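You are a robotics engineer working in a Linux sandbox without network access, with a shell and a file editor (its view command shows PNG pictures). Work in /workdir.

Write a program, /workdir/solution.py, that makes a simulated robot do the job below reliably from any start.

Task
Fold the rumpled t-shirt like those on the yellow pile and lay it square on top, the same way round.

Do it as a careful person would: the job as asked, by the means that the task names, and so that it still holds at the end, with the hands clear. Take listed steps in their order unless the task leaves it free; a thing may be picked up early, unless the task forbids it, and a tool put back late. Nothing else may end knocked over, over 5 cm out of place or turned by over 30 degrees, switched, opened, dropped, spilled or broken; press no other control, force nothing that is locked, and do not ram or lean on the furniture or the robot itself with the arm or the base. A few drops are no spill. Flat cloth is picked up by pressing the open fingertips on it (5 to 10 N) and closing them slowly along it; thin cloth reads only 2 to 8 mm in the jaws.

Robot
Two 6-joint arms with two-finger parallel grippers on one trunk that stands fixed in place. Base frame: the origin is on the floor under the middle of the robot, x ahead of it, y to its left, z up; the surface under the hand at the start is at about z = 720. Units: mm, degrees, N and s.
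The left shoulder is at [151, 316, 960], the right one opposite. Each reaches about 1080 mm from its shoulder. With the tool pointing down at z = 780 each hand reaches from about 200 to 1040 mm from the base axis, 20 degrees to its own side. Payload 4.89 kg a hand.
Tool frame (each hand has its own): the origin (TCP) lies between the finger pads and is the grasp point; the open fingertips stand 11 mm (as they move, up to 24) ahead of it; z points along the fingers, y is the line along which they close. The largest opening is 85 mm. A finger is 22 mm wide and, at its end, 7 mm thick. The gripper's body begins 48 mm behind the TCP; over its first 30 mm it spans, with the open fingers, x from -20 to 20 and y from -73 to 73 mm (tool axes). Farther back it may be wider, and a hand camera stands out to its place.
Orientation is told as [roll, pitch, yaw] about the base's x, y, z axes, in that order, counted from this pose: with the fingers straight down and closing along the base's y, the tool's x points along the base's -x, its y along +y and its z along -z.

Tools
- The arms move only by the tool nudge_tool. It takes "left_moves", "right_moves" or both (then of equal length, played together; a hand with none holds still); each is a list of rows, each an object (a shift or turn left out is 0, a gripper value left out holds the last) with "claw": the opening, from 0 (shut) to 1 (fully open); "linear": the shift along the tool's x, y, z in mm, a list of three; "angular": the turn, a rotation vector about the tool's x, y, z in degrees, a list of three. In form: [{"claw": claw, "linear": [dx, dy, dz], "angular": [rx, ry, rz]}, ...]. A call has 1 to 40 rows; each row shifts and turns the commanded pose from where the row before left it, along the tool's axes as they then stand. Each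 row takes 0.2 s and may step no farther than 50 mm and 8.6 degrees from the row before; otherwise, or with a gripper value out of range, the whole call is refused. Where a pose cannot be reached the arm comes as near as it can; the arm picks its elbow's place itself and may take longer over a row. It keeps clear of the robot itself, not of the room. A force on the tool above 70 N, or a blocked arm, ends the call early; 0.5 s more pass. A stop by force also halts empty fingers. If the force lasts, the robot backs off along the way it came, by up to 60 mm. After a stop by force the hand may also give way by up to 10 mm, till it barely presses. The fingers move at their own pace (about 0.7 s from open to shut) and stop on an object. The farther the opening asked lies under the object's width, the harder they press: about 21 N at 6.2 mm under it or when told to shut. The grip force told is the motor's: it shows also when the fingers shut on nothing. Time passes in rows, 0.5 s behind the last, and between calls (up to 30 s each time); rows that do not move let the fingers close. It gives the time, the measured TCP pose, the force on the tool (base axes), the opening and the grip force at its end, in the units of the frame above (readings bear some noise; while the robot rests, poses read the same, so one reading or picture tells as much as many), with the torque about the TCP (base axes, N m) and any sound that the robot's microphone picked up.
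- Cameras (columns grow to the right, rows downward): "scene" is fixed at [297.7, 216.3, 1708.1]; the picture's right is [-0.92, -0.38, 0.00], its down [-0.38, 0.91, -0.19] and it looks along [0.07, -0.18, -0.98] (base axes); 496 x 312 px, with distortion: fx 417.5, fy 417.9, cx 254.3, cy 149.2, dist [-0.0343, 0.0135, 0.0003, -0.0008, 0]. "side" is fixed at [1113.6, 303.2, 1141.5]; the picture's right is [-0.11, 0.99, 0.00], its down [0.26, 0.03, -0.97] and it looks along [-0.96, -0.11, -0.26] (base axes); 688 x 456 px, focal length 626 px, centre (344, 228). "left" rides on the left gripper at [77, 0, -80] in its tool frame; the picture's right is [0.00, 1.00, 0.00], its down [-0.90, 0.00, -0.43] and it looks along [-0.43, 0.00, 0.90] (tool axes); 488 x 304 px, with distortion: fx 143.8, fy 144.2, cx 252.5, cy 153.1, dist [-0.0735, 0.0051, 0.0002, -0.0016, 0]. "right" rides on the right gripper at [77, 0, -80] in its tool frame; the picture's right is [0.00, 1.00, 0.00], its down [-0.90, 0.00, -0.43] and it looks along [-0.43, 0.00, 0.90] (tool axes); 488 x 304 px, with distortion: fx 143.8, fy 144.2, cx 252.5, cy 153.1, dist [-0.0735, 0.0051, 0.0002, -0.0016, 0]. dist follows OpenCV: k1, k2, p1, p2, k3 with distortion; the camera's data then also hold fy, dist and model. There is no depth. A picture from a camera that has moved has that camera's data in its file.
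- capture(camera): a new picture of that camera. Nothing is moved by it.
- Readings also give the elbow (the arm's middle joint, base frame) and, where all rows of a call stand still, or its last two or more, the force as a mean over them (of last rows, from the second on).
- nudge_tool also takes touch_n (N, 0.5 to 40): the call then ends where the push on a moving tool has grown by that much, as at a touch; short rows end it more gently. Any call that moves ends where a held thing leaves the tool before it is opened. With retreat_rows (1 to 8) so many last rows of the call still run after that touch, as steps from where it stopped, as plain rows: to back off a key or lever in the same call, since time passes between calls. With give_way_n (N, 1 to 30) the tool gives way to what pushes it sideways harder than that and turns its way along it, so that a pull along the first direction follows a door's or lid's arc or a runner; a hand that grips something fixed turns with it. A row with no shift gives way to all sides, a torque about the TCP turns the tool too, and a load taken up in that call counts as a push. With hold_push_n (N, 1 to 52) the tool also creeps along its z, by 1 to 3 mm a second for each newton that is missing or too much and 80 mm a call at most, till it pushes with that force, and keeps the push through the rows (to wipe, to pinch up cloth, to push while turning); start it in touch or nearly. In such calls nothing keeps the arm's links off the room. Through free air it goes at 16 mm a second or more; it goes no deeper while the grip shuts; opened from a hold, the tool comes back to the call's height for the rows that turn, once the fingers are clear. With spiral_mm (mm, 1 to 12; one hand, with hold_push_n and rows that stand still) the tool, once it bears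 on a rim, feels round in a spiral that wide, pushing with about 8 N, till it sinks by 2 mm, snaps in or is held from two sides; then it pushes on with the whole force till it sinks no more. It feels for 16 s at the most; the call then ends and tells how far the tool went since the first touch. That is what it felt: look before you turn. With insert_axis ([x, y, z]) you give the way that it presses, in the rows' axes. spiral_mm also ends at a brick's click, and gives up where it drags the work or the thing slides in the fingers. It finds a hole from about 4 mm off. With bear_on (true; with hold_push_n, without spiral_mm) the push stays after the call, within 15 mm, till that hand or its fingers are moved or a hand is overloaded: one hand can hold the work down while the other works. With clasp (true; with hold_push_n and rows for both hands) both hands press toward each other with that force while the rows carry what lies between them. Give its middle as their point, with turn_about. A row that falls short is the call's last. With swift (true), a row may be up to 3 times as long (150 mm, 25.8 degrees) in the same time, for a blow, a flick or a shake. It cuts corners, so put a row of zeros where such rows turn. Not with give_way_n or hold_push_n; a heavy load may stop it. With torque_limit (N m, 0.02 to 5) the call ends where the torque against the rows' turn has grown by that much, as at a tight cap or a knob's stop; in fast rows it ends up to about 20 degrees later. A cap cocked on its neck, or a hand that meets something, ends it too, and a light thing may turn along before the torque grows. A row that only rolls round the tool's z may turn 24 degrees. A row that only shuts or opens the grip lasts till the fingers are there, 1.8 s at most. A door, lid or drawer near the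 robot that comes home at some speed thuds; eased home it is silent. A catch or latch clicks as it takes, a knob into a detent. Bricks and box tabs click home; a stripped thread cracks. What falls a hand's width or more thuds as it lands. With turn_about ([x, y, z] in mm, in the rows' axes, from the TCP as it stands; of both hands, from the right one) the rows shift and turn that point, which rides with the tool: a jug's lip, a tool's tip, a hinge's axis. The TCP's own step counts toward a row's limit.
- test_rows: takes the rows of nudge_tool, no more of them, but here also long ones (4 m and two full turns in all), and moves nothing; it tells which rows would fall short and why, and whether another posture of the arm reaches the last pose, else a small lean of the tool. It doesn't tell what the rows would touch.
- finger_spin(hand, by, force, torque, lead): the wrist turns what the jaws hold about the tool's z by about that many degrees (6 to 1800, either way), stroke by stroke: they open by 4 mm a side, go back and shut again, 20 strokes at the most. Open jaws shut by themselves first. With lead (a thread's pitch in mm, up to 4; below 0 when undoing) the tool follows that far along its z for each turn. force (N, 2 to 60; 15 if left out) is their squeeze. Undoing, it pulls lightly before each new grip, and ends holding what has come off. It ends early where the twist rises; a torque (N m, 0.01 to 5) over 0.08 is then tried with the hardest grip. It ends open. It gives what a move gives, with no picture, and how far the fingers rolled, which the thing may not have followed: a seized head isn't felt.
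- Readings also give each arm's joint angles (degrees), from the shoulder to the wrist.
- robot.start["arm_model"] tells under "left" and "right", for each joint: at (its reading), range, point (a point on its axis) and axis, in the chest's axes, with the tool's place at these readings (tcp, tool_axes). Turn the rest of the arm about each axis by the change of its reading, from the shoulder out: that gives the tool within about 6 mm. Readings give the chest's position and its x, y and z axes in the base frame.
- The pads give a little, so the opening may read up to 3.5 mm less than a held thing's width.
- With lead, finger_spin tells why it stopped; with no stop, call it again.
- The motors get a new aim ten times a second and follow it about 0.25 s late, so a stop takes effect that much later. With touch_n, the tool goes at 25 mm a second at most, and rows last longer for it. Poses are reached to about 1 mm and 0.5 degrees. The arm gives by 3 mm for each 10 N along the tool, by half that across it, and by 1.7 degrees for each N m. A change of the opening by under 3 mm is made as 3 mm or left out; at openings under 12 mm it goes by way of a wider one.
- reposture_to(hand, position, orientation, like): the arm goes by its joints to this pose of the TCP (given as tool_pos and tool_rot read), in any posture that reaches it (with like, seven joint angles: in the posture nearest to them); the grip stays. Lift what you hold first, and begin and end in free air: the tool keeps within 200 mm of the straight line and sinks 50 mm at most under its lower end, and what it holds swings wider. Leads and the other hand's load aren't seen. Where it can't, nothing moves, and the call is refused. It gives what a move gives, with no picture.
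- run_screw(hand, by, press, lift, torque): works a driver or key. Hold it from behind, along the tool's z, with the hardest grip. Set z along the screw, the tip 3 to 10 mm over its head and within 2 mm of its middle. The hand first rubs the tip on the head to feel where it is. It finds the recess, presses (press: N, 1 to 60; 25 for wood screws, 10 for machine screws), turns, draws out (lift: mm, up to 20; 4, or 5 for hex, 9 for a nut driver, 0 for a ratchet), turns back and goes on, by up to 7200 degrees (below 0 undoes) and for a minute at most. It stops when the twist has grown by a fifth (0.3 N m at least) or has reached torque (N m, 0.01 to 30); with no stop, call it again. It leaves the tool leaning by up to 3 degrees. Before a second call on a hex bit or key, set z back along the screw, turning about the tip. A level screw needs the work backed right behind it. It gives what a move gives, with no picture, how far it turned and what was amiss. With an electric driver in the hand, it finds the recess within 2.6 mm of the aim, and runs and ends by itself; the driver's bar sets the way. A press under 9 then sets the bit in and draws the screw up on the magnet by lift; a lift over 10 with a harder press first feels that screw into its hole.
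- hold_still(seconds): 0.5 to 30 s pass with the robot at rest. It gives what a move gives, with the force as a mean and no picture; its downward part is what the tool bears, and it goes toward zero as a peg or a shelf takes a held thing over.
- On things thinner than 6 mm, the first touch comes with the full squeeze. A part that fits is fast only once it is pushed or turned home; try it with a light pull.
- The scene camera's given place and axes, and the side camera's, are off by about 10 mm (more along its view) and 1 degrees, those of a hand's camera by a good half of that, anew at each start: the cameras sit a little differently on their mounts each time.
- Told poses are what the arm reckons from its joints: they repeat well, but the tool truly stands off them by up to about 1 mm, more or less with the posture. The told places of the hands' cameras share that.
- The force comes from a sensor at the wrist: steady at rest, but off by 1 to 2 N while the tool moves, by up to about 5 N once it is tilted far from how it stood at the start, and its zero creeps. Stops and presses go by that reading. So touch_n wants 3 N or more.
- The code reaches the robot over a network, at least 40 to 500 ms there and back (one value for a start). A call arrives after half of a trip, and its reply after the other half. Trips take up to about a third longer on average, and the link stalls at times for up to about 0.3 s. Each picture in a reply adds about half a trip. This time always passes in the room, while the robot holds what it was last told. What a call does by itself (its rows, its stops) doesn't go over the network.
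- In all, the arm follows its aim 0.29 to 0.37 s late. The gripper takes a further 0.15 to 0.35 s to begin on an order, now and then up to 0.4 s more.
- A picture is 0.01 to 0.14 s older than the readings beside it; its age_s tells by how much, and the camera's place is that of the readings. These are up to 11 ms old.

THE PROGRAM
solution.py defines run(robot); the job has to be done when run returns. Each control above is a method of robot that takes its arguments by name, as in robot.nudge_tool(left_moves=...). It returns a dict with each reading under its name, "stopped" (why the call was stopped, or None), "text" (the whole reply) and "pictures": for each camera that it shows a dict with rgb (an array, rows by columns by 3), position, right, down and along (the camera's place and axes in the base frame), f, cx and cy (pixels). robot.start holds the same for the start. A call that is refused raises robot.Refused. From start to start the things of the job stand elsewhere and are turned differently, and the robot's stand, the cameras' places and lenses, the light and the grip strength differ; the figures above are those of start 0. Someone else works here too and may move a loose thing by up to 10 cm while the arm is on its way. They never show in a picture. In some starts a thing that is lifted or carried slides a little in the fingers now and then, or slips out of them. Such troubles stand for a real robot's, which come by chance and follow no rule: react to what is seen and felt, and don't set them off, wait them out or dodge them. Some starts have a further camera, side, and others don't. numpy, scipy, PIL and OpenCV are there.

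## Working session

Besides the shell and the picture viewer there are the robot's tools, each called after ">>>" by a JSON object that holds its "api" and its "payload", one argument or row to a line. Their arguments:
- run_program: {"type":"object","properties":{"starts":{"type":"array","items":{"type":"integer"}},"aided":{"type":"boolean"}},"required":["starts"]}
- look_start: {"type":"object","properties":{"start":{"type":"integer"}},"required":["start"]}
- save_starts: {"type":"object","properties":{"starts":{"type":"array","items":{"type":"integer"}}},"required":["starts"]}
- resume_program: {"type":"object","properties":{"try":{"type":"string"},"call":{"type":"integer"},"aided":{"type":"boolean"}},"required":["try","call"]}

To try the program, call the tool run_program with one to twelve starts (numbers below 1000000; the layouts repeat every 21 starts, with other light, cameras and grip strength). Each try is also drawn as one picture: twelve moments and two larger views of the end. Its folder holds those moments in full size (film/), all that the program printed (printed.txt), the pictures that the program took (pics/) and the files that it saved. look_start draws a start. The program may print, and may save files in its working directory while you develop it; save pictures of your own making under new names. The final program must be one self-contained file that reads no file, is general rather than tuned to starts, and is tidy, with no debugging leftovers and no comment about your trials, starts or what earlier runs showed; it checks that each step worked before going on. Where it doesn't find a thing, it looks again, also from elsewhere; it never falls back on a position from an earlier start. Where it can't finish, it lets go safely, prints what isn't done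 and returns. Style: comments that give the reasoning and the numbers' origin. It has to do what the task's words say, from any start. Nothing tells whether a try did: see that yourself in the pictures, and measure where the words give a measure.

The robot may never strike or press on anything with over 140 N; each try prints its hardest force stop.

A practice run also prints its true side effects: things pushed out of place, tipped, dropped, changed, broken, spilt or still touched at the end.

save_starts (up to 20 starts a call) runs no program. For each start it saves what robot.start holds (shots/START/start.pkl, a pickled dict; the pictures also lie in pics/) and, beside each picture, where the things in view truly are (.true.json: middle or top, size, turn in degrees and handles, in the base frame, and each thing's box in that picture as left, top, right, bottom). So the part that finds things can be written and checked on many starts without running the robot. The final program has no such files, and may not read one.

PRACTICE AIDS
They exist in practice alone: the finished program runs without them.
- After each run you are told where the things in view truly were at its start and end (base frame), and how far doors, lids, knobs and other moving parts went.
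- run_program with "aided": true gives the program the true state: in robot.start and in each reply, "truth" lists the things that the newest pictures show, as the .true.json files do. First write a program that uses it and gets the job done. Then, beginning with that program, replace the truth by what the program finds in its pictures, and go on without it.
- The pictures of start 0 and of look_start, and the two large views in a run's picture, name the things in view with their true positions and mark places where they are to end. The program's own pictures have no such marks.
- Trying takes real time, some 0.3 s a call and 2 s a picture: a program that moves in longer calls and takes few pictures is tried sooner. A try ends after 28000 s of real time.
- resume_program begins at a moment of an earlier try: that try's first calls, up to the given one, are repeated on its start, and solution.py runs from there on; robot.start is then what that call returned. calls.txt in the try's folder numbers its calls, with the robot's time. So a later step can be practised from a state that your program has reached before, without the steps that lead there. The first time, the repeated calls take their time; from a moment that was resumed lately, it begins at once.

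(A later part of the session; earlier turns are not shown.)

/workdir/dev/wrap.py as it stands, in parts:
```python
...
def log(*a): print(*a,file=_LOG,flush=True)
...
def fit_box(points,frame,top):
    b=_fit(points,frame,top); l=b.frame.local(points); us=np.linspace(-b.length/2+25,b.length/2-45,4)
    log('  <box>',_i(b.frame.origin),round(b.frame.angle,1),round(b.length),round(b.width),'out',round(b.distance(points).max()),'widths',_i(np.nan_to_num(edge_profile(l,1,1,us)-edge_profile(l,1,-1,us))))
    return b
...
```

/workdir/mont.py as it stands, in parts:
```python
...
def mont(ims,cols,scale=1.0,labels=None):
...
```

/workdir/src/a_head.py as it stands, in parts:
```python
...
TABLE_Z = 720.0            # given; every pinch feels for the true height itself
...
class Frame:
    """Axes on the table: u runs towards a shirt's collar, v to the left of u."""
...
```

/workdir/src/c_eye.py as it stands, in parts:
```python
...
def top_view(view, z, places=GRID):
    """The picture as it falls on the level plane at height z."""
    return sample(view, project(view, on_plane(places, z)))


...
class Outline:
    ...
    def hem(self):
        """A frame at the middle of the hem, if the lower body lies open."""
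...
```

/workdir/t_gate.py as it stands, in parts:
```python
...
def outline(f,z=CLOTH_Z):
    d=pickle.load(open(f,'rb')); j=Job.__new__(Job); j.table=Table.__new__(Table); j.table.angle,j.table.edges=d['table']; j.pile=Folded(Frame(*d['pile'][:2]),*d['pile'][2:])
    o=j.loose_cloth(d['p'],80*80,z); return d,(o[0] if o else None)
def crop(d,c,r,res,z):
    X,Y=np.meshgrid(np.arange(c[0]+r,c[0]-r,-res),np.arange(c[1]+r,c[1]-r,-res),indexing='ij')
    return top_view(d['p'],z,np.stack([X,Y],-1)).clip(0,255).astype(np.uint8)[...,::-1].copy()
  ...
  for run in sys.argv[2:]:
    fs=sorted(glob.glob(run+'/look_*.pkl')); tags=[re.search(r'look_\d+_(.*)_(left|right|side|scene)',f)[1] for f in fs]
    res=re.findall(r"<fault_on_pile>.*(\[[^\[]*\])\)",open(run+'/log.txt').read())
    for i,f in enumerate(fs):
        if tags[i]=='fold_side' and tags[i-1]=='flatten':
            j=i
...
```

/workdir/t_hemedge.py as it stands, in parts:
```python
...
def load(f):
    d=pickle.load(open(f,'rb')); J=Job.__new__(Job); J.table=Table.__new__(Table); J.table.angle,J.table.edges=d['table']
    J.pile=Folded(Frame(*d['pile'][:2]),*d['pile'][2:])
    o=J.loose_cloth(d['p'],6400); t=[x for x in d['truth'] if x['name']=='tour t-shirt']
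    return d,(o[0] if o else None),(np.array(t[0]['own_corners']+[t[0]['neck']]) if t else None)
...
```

View /workdir/tmp/a.png

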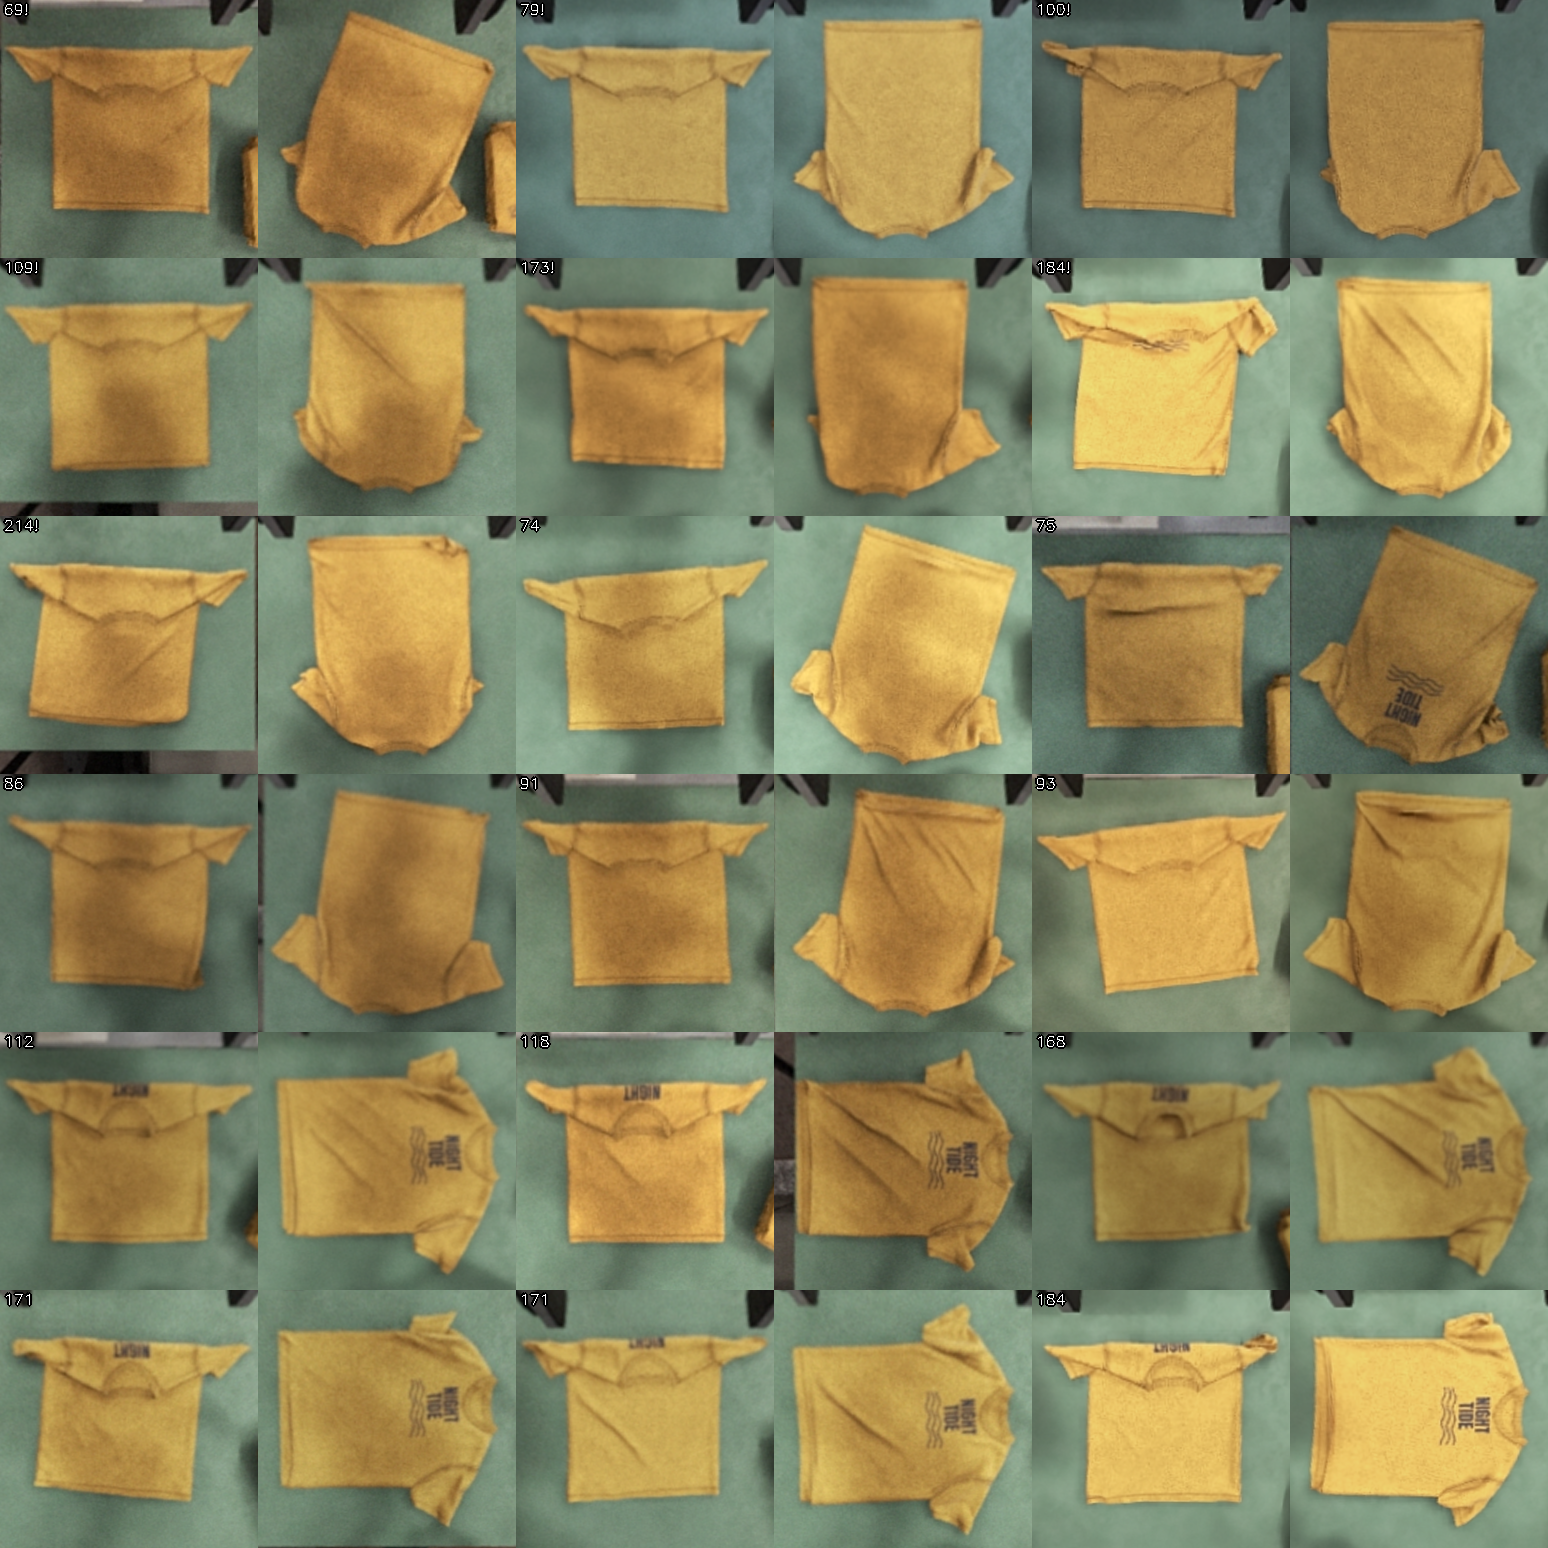

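```bash
cd /workdir; cat > t_rough.py <<'E'
from t_gate import *
def rough(d,o,box,z):
    u,v=np.meshgrid(np.arange(-box.length/2+14,box.length/2-14,2.),np.arange(-box.width/2+18,box.width/2-17,2.),indexing='ij')
    fr=box.frame; g=np.log(top_view(d['p'],z,fr.origin+u[...,None]*fr.u+v[...,None]*fr.v)[...,1]+5)
    b=ndimage.gaussian_filter(g,2,mode='nearest')-ndimage.gaussian_filter(g,8,mode='nearest')
    n=int(len(b)*0.75)
    return b[:n].std()*100,b.std()*100
def splay(d,hem):
    u,v=np.meshgrid(np.arange(6,90,2.),np.arange(-70,71,2.),indexing='ij')
    g=np.log(top_view(d['p'],722,hem.origin+u[...,None]*hem.u+v[...,None]*hem.v)[...,1]+5)
    g=ndimage.gaussian_filter(g,(0.7,8))
    dip=(np.minimum(g[:-10],g[10:])-g[5:-5])[4:]
    return np.median(dip.max(0))*100, 24+2*np.median(dip.argmax(0))
R=[]
for run in sys.argv[2:]:
    fs=sorted(glob.glob(run+'/look_*.pkl')); tags=[re.search(r'look_\d+_(.*)_(left|right|side|scene)',f)[1] for f in fs]
    for i,f in enumerate(fs):
        if tags[i]=='fold_side' and tags[i-1]=='flatten':
            j=i
            while j<len(fs) and tags[j]!='flatten': j+=1
            seq=list(zip(tags[i:j],fs[i:j])); st=[g for t,g in seq if t=='stack']; fa=[g for t,g in seq if t=='fault_on_pile']
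            if not st: continue
            d,o=outline(fs[i]); hem=o.hem()
            if not hem: continue
            sp=splay(d,hem)
            d2,o2=outline(st[-1],TABLE_Z+14); box=fit_box(o2.points,Frame(o2.middle,hem.angle),748)
            r=rough(d2,o2,box,740); fill=o2.area/box.length/box.width
            row=[crop(d2,o2.middle,150,1.5,745)]
            if fa: d3=pickle.load(open(fa[1] if len(fa)>1 else fa[0],'rb')); row.append(crop(d3,d3['pile'][0],170,1.7,790))
            else: row.append(row[0]*0)
            R.append((r,np.hstack([cv2.resize(x,(196,196)) for x in row]),f"{run[5:].replace('start','s')} r{r[0]:.1f} {r[1]:.1f} sp{sp[0]:.0f}@{sp[1]:.0f} f{fill:.2f}"))
R.sort(key=lambda x:-x[0][1])
for k in range(0,len(R),24): cv2.imwrite(sys.argv[1].replace('.png',f'{k//24}.png'),mont([x[1] for x in R[k:k+24]],4,1,[x[2] for x in R[k:k+24]]))
E
python3 t_rough.py tmp/h.png runs/01[69]_* runs/02[12]_*
```

```text
(no output)
```

View /workdir/tmp/h0.png

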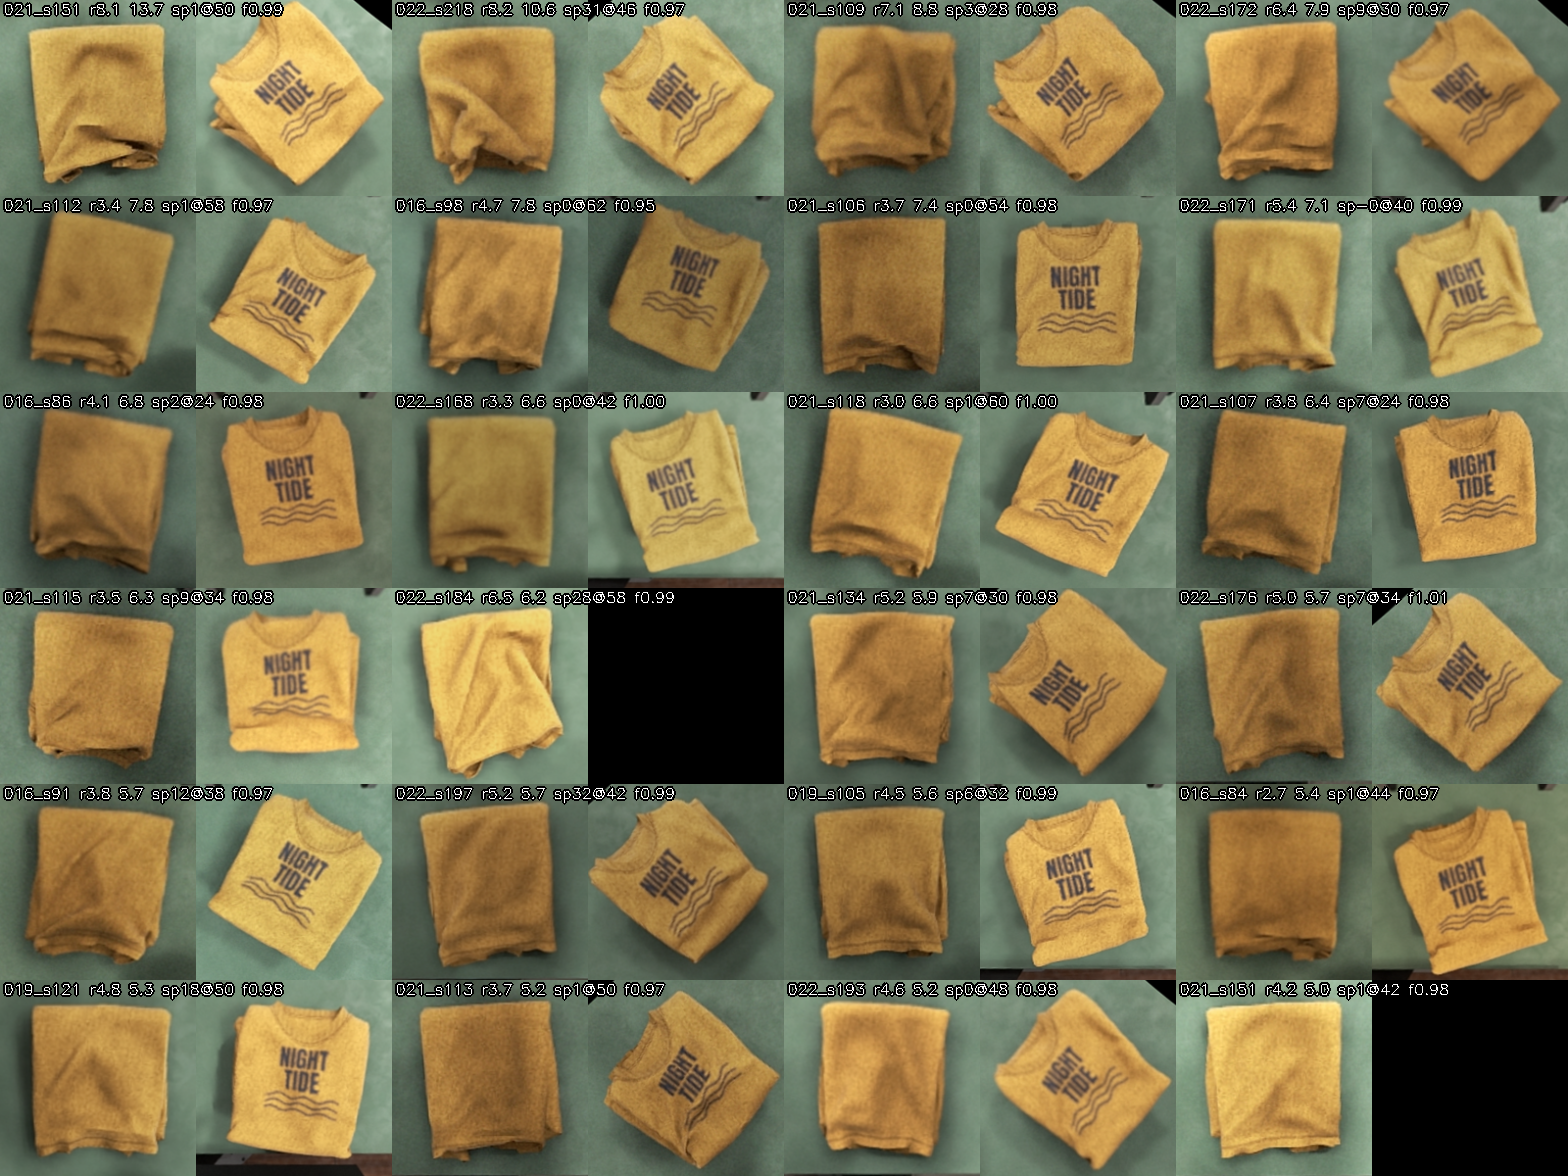

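View /workdir/tmp/h1.png

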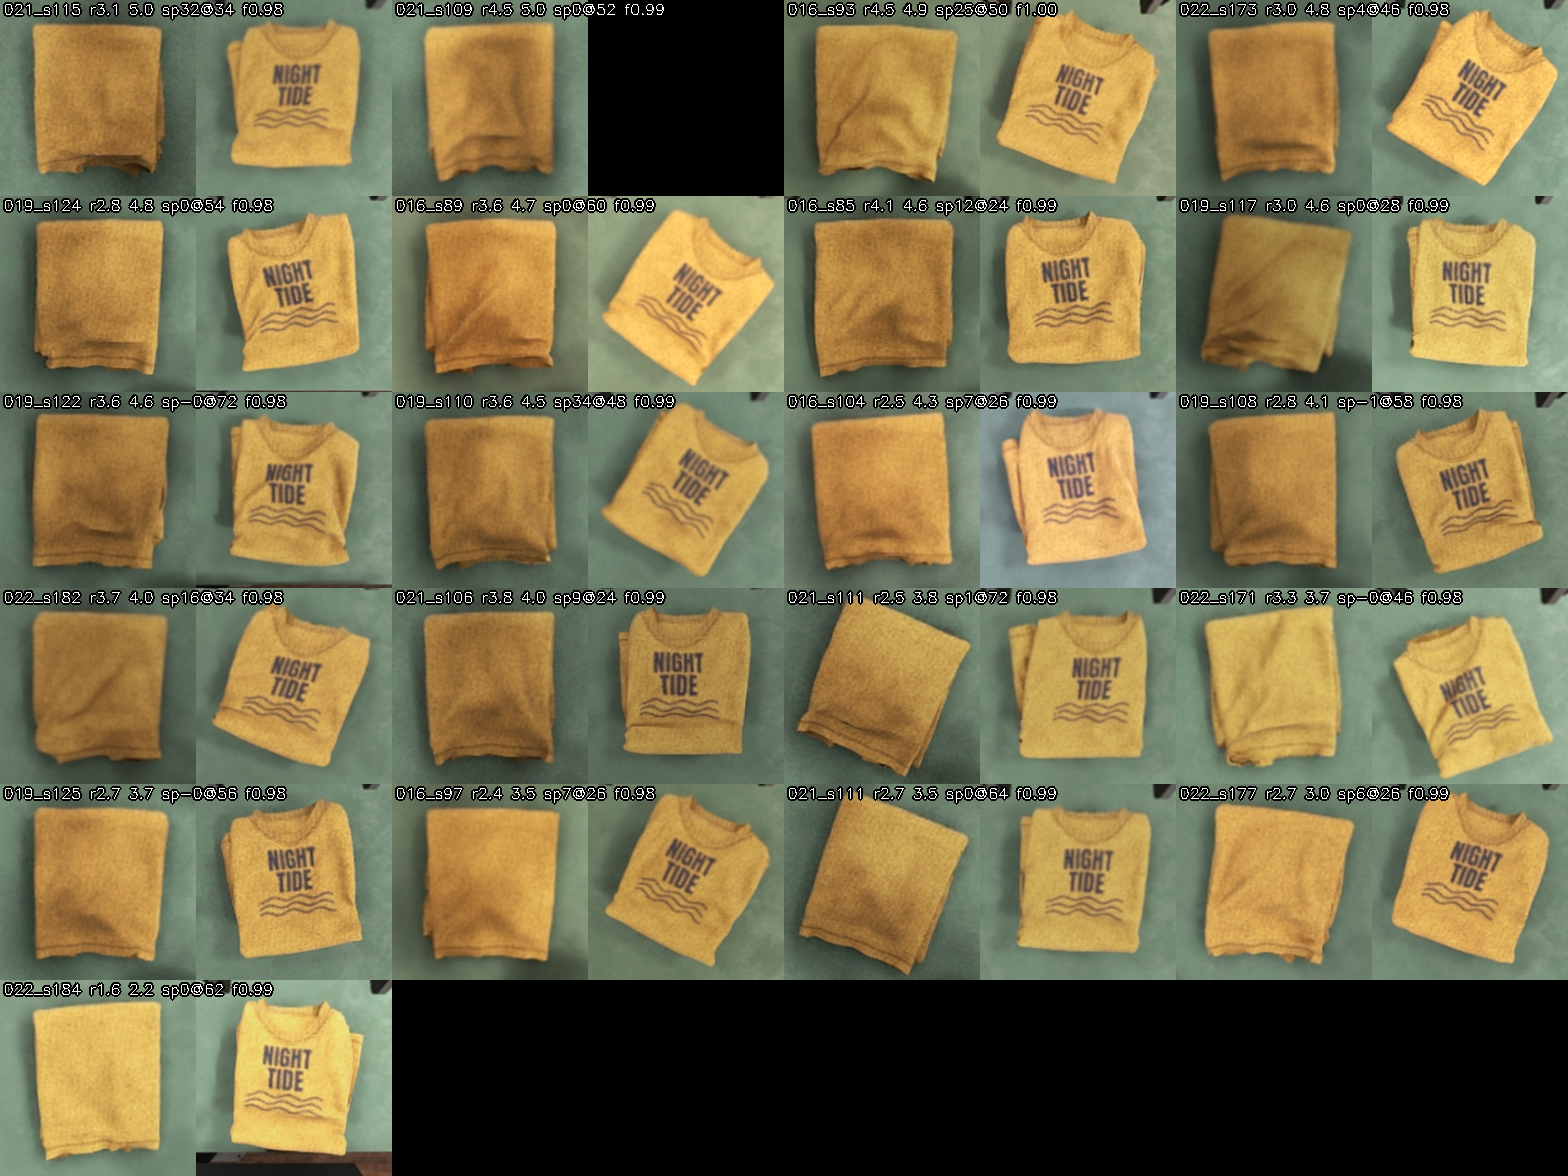

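```bash
cd /workdir; cp -r src src_022; grep -h -o "<fault_on_pile>.*" runs/02[12]_*/log.txt -H | sed "s/runs\///; s/\/log.txt:<fault_on_pile>//; s/'h,agree.*right', //" | cut -c1-170; cat mockall.sh; sed -n 1,200p mock.py
```

```text
021_start106 (None, [38.0, 0.88, 0.73, 22.4, 4.18, 4.0, 16.63, 2.03, 11.71, 1.29])
021_start106 (None, [34.0, 0.88, 0.71, 14.77, -4.89, 8.0, 10.87, 9.8, 4.05, -0.61])
021_start107 (None, [34.0, 0.93, 0.73, 26.92, -15.22, 0.0, 17.17, -2.91, 10.41, 8.76])
021_start109 ('the shirt does not lie square on the pile', [30.0, 0.88, 0.67, 26.56, -2.81, 2.0, 23.18, -5.95, 21.13, 25.89])
021_start111 (None, [32.0, 0.95, 0.79, 22.84, -21.48, 0.0, 10.24, 1.6, -3.29, 11.74])
021_start111 ('the shirt does not lie square on the pile', [32.0, 0.95, 0.78, 17.72, -30.15, -6.0, 8.82, 5.47, 7.24, 8.91])
021_start112 (None, [36.0, 0.87, 0.68, 1.46, -10.06, 2.0, 0.1, 12.69, -5.0, -3.63])
021_start113 (None, [32.0, 0.83, 0.71, 1.37, -6.72, 2.0, 2.48, 13.8, 19.39, 6.94])
021_start115 (None, [34.0, 0.93, 0.79, 23.37, 0.17, 6.0, 9.56, -2.43, 18.75, 4.48])
021_start115 (None, [32.0, 0.96, 0.77, 24.71, -7.89, -4.0, 13.15, 2.35, 8.51, 4.81])
021_start118 (None, [32.0, 0.92, 0.71, 15.91, -19.07, 2.0, 13.67, 7.84, -4.13, 10.65])
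021_start134 ('the shirt does not lie square on the pile', [30.0, 0.87, 0.75, 16.84, 11.66, 6.0, 12.26, 2.3, 11.69, 16.45])
021_start151 ('the shirt does not lie square on the pile', [36.0, 0.93, 0.75, 16.63, -6.15, 6.0, 22.62, 1.32, 25.98, 16.33])
022_start168 (None, [34.0, 0.92, 0.73, -9.63, 15.08, 6.0, 9.77, 6.86, 8.67, -2.03])
022_start171 ('the shirt does not lie square on the pile', [36.0, 0.89, 0.74, -31.38, 7.71, 8.0, -6.17, 22.28, 8.29, 0.36])
022_start171 (None, [36.0, 0.9, 0.68, -0.35, 1.97, 10.0, 15.93, 5.05, 4.39, -0.73])
022_start172 (None, [38.0, 0.93, 0.77, -8.12, 1.44, 4.0, 12.97, 4.87, 4.85, 12.54])
022_start173 (None, [30.0, 0.87, 0.77, -4.0, 0.0, 0.0, 24.53, 6.76, 4.67, 4.49])
022_start176 (None, [30.0, 0.76, 0.76, -5.79, -6.21, 2.0, 17.14, 1.49, 13.2, 12.0])
022_start177 (None, [34.0, 0.85, 0.74, 5.79, 6.21, 2.0, 23.89, -0.59, 12.13, 8.5])
022_start182 (None, [30.0, 0.95, 0.75, -10.78, 6.91, 6.0, 6.97, 3.31, 10.59, -0.2])
022_start184 (None, [34.0, 0.92, 0.72, -6.0, 16.0, 0.0, 14.67, 10.07, -0.26, 5.28])
022_start193 (None, [26.0, 0.94, 0.79, -12.81, 11.13, 4.0, 3.33, 16.18, 2.68, 4.13])
022_start197 ('the shirt does not lie square on the pile', [32.0, 0.91, 0.79, -5.86, 17.48, 6.0, 18.5, -2.76, 5.35, 9.15])
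022_start197 ('the shirt does not lie square on the pile', [32.0, 0.9, 0.79, -5.86, 17.48, 6.0, 19.43, -2.79, 5.81, 8.83])
022_start218 (None, [32.0, 0.84, 0.78, -6.35, 9.78, 2.0, 14.24, 3.74, 15.15, 7.66])
f=$1; shift
for l in "$@"; do echo "== $l $f"; python3 mock.py $l $f 2>&1 | grep -v "^table\|shoulders\|^The shirt\|^\[\|None$" | tail -6; grep -E "<assign>" tmp/mock/log.txt | sed 's/, .*//; s/.*(//' | tr '\n' ' '; grep "<place>" tmp/mock/log.txt | sed 's/.*>//' | tr -d "'\n"; echo; grep SETBACK tmp/mock/log.txt | head -3; if grep -q Traceback tmp/mock/log.txt; then break; fi; done
"""Kinematic stand-in: scripted shirt shapes, only to catch exceptions and bad plans."""
import sys,os,pickle,glob,time,json
import numpy as np, cv2
from scipy.spatial.transform import Rotation as Rot
os.makedirs('/workdir/tmp/mock',exist_ok=True); os.chdir('/workdir/tmp/mock')
for f in glob.glob('*'): os.remove(f)
sys.path.insert(0,'/workdir'); import solution as S
from solution import *
lay=int(sys.argv[1]); FACE=int(sys.argv[2]) if len(sys.argv)>2 else 1
PILES={16:(345,-425,-5),17:(384,-359,-4),0:(370,-327,14),1:(470,-341,-1),13:(501,-318,-25),14:(528,-330,-23),19:(441,-379,8),2:(483,-317,8),3:(448,-402,18),5:(525,-384,-31),7:(457,-363,-31),9:(498,-394,-18),6:(464,-297,-1),10:(417,-288,0),11:(486,-316,3),12:(441,-314,-3),15:(473,-328,-16),18:(414,-307,-13),20:(562,-372,9),4:(1073,-74,81),8:(991,-91,104)}
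st=pickle.load(open(f'/workdir/shots/{lay}/start.pkl','rb'))
TB=S.Table([st['pictures'][h] for h in HANDS]); TB.calibrate([(h,st['pictures'][h]) for h in HANDS]); print('table',TB.edges.round())
if lay in(4,8): TB.edges[2]=TB.edges[0]+1250
else: TB.edges[1]=TB.edges[3]-1250
PF=Frame(PILES[lay][:2],PILES[lay][2])
half=[(0,172),(305,172),(300,212),(378,257),(435,165),(480,50)]
FLAT=half+[(u,-v) for u,v in half[::-1]]
def rect(u0,u1,v0,v1): return [(u0,v0),(u1,v0),(u1,v1),(u0,v1)]
class R:
    class Refused(Exception): pass
    def __init__(s):
        s.pos={h:np.array(st[h+'_tool_pos']) for h in HANDS}; s.R={h:Rot.from_euler('xyz',st[h+'_tool_rot'],degrees=True).as_matrix()@TOOL_DOWN for h in HANDS}
        s.op={h:85. for h in HANDS}; s.t=0; s.stage='heap'; s.up=bool(FACE); s.ptop=780; s.ends=None
        s.frame=Frame((420,200) if lay not in(4,8) else (500,-180),30); s.poly=[(150,0),(60,90),(-100,80),(-120,-70),(40,-90)]; s.ink=[]
        s.start=dict(st); s.start.update(s.read()); s.start['pictures']={h:s.render(h) for h in HANDS}; s.ntaut=0
        s.start['truth']=[dict(name='tour t-shirt',centre=[{v:k for k,v in S._HEAPS.items()}[lay],0,0])] if hasattr(S,'_HEAPS') else []
    def read(s,stopped=None):
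        o=dict(t=round(s.t,1),stopped=stopped,text='t: 0',pictures={})
        for h in HANDS:
            o[h+'_tool_pos']=s.pos[h].round(1).tolist(); o[h+'_tool_rot']=Rot.from_matrix(s.R[h]@TOOL_DOWN).as_euler('xyz',degrees=True).round(1).tolist(); o[h+'_opening']=s.op[h]; o[h+'_contact_force']=[0,0,0]
        return o
    def tip(s,h): return s.pos[h]+24*s.R[h][:,2]
    def nudge_tool(s,touch_n=None,hold_push_n=None,clasp=None,**k):
        global PF
        assert len({len(r) for r in k.values()})==1
        stop=None; held=[h for h in HANDS if s.op[h]<5]; tips={h:s.tip(h) for h in HANDS}
        worst=(999,); yaws={h:bearing(s.R[h][:,1])-90 for h in HANDS}
        for i in range(len(next(iter(k.values())))):
            if i: worst=min(worst,s.gap()+(i,))
            for key,rows in k.items():
                h=key.split('_')[0]; assert 1<=len(rows)<=40; json.dumps(rows); r=rows[i]
                l=np.array(r.get('linear',[0,0,0.]));a=np.array(r.get('angular',[0,0,0.])); assert np.linalg.norm(l)<=50 and np.linalg.norm(a)<=8.6,(l,a)
                s.pos[h]=s.pos[h]+s.R[h]@l; s.R[h]=s.R[h]@Rot.from_rotvec(a,degrees=True).as_matrix()
                if 'claw' in r: assert 0<=r['claw']<=1; s.op[h]=max(r['claw']*85,2.)
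        worst=min(worst,s.gap()+(i,))
        if worst[0]<30: S.log('   TIGHT',worst); print('TIGHT',[f.name for f in __import__('traceback').extract_stack() if 'solution' in f.filename and f.name not in('traced','run','work','attempt','send','nudge_tool')],worst)
        s.t+=.2*len(rows)+.8+4*bool(hold_push_n)
        fn=[f.name for f in __import__('traceback').extract_stack()]
        if 'slide_pile' in fn and len(k)==1:
            h=next(iter(k)).split('_')[0]; d=(s.tip(h)-tips[h])
            if hold_push_n or (abs(d[2])<3 and tips[h][2]<730):
                F0=Frame(tips[h][:2],yaws[h]); F1=Frame(s.tip(h)[:2],bearing(s.R[h][:,1])-90); q=F0.local(PF.origin)
                if not hold_push_n: q[0]=min(q[0],103)
                PF=Frame(F1.point(*q),PF.angle+F1.angle-F0.angle); print('pile',PF.origin.round(),round(PF.angle))
        if 'slide_pile' in fn: return s.read()
        if touch_n:
            s.ntaut+=1; span=(500 if s.ntaut==1 else 585) if 'stretch_out' in fn else 530 if 'lay_by_sleeves' in fn else 330
            m=(s.pos['left']+s.pos['right'])/2; d=unit(s.pos['left']-s.pos['right'])
            for h in HANDS: s.pos[h]=m+SIDE[h]*d*span/2
            stop='the force on the tool changed by as much as was asked'
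        if 'trail' in fn and len(held)==1:
            h=held[0]; s.frame=Frame(s.tip(h)[:2],bearing(s.tip(OTHER[h])-s.tip(h)-vec(68,0,0))); s.poly=[(100,40),(100,-40),(400,-50),(450,0),(400,60)]; s.ink=[]
        if len(held)==2 and s.op['left']>5:
            m=(tips['left']+tips['right'])[:2]/2; line=unit((tips['left']-tips['right'])[:2]); n=leftward(line)
            if 'lay' in fn:
                n=n*np.sign(n@(m-s.last)); f=Frame(m,bearing(-n))
                if 'stretch_out' in fn: s.frame=f; s.poly=[(0,295),(0,-295),(60,-290),(180,-190),(280,140),(190,170),(150,110)]; s.ink=[]
                elif 'lay_by_sleeves' in fn:
                    s.frame=Frame(f.point(370,0),f.angle+180); hf=[(0,172),(305,172),(340,230),(370,260)]; s.poly=hf+[(u,-v) for u,v in hf[::-1]]; s.ink=[] if s.up else [rect(330,360,-25,25)]
                else:
                    if s.turned_over(f): s.up=not s.up
                    s.frame=Frame(f.point(-15,0),f.angle); s.poly=FLAT; s.ink=[rect(320,400,-30,30)] if s.up else []
                    if os.environ.get('PLEAT') and not s.up and abs(wrap(f.angle-180))<45 and not hasattr(s,'pl'): s.pl=1; s.poly=[(u,min(v,175)*float(os.environ['PLEAT'])) for u,v in FLAT]
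            elif 'stack' in fn: s.poly=None; s.ptop=805
            elif 'fold_side' in fn:
                sg=np.sign(s.frame.local(s.grab)[1]); s.poly=[(u,sg*min(sg*v,101)) for u,v in s.poly]
            elif 'fold' in fn:
                s.poly=rect(245,476,-103,103)
        if hold_push_n and len(k)==2: s.grab=(s.tip('left')+s.tip('right'))[:2]/2; s.line0=(s.tip('left')-s.tip('right'))[:2]
        if 'take_off_pile' in fn: s.ptop=780
        if touch_n: s.last=(s.tip('left')+s.tip('right'))[:2]/2
        return s.read(stop)
    def gap(s):
        L=[]
        for h in HANDS:
            A=Arm(st,h); A.orientation=lambda w,h=h:s.R[h]; yaw=bearing(-s.R[h][:,0]); hd=A.heading(s.tip(h)); L.append(A.links(Way(s.tip(h),hd+wrap(yaw-hd))))
        g=segment_gaps(L[0][0],L[1][0])-Arm.RADII[:,None]-Arm.RADII[None]; i,j=np.unravel_index(g.argmin(),g.shape); N='shoulder upper fore w1 w2 hand jaws cam'.split()
        e=L[0][0][3][0]; B=np.hypot(max(0,370-e[1]),max(0,e[2]-1005))-30 if lay in(4,8) else 999
        B=min(B,3*(28-Arm(st,'left').heading(s.tip('left')))) if lay in(4,8) else B
        return min((round(B),'BOARD'),(round(g.min()),N[i]+'-'+N[j]),(round(L[0][1])+10,'left limit'),(round(L[1][1])+10,'right limit'))
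    def turned_over(s,f): return np.sign(s.frame.v@s.line0)!=np.sign(f.v@(s.tip('left')-s.tip('right'))[:2])
    def render(s,h):
        v=dict(st['pictures'][h]); A=s.R[h]
        v.update(position=s.pos[h]+A@[77,0,-80],right=A@[0,1,0],down=A@unit(vec(-.9,0,-.43)),along=A@unit(vec(-.43,0,.9)))
        im=np.full((304*3,488*3,3),(120,100,100),np.uint8)
        def poly(P,z,c):
            P=np.array(P,float); Q=np.concatenate([np.linspace(a,b,30) for a,b in zip(P,np.roll(P,-1,0))])
            c_=(on_plane(Q,z)-v['position'])@np.array([v['right'],v['down'],v['along']]).T; x=c_[:,:2]/np.maximum(c_[:,2:],1); r=np.linalg.norm(x,axis=1,keepdims=True); x*=np.minimum(1,2.9/r)
            W=v['position']+np.c_[x,np.ones(len(x))]@np.array([v['right'],v['down'],v['along']])*100
            cv2.fillPoly(im,[np.round((project(v,W)*3+1)*8).astype(np.int32)],c,shift=3)
        poly(TB.corners(),720,(100,150,115))
        if s.poly: poly([s.frame.point(*q) for q in s.poly],722,(210,160,60))
        for k in s.ink if s.poly else []: poly([s.frame.point(*q) for q in k],722,(70,60,60))
        for z in(730,750,772,s.ptop-8): poly([PF.point(*q) for q in rect(-116,116,-103,103)],z,(210,160,60))
        poly([PF.point(*q) for q in rect(-35,39,-24,40)],s.ptop,(70,60,60)); poly([PF.point(*q) for q in rect(-81,-45,-50,66)],s.ptop,(140,110,60))
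        v['rgb']=cv2.resize(im,(488,304),interpolation=cv2.INTER_AREA); return v
    def capture(s,camera): s.t+=.3; return dict(s.read(),pictures={camera:s.render(camera)})
t=time.time(); r=R(); S.run(r); print('cpu',round(time.time()-t,1),'t',round(r.t))
```

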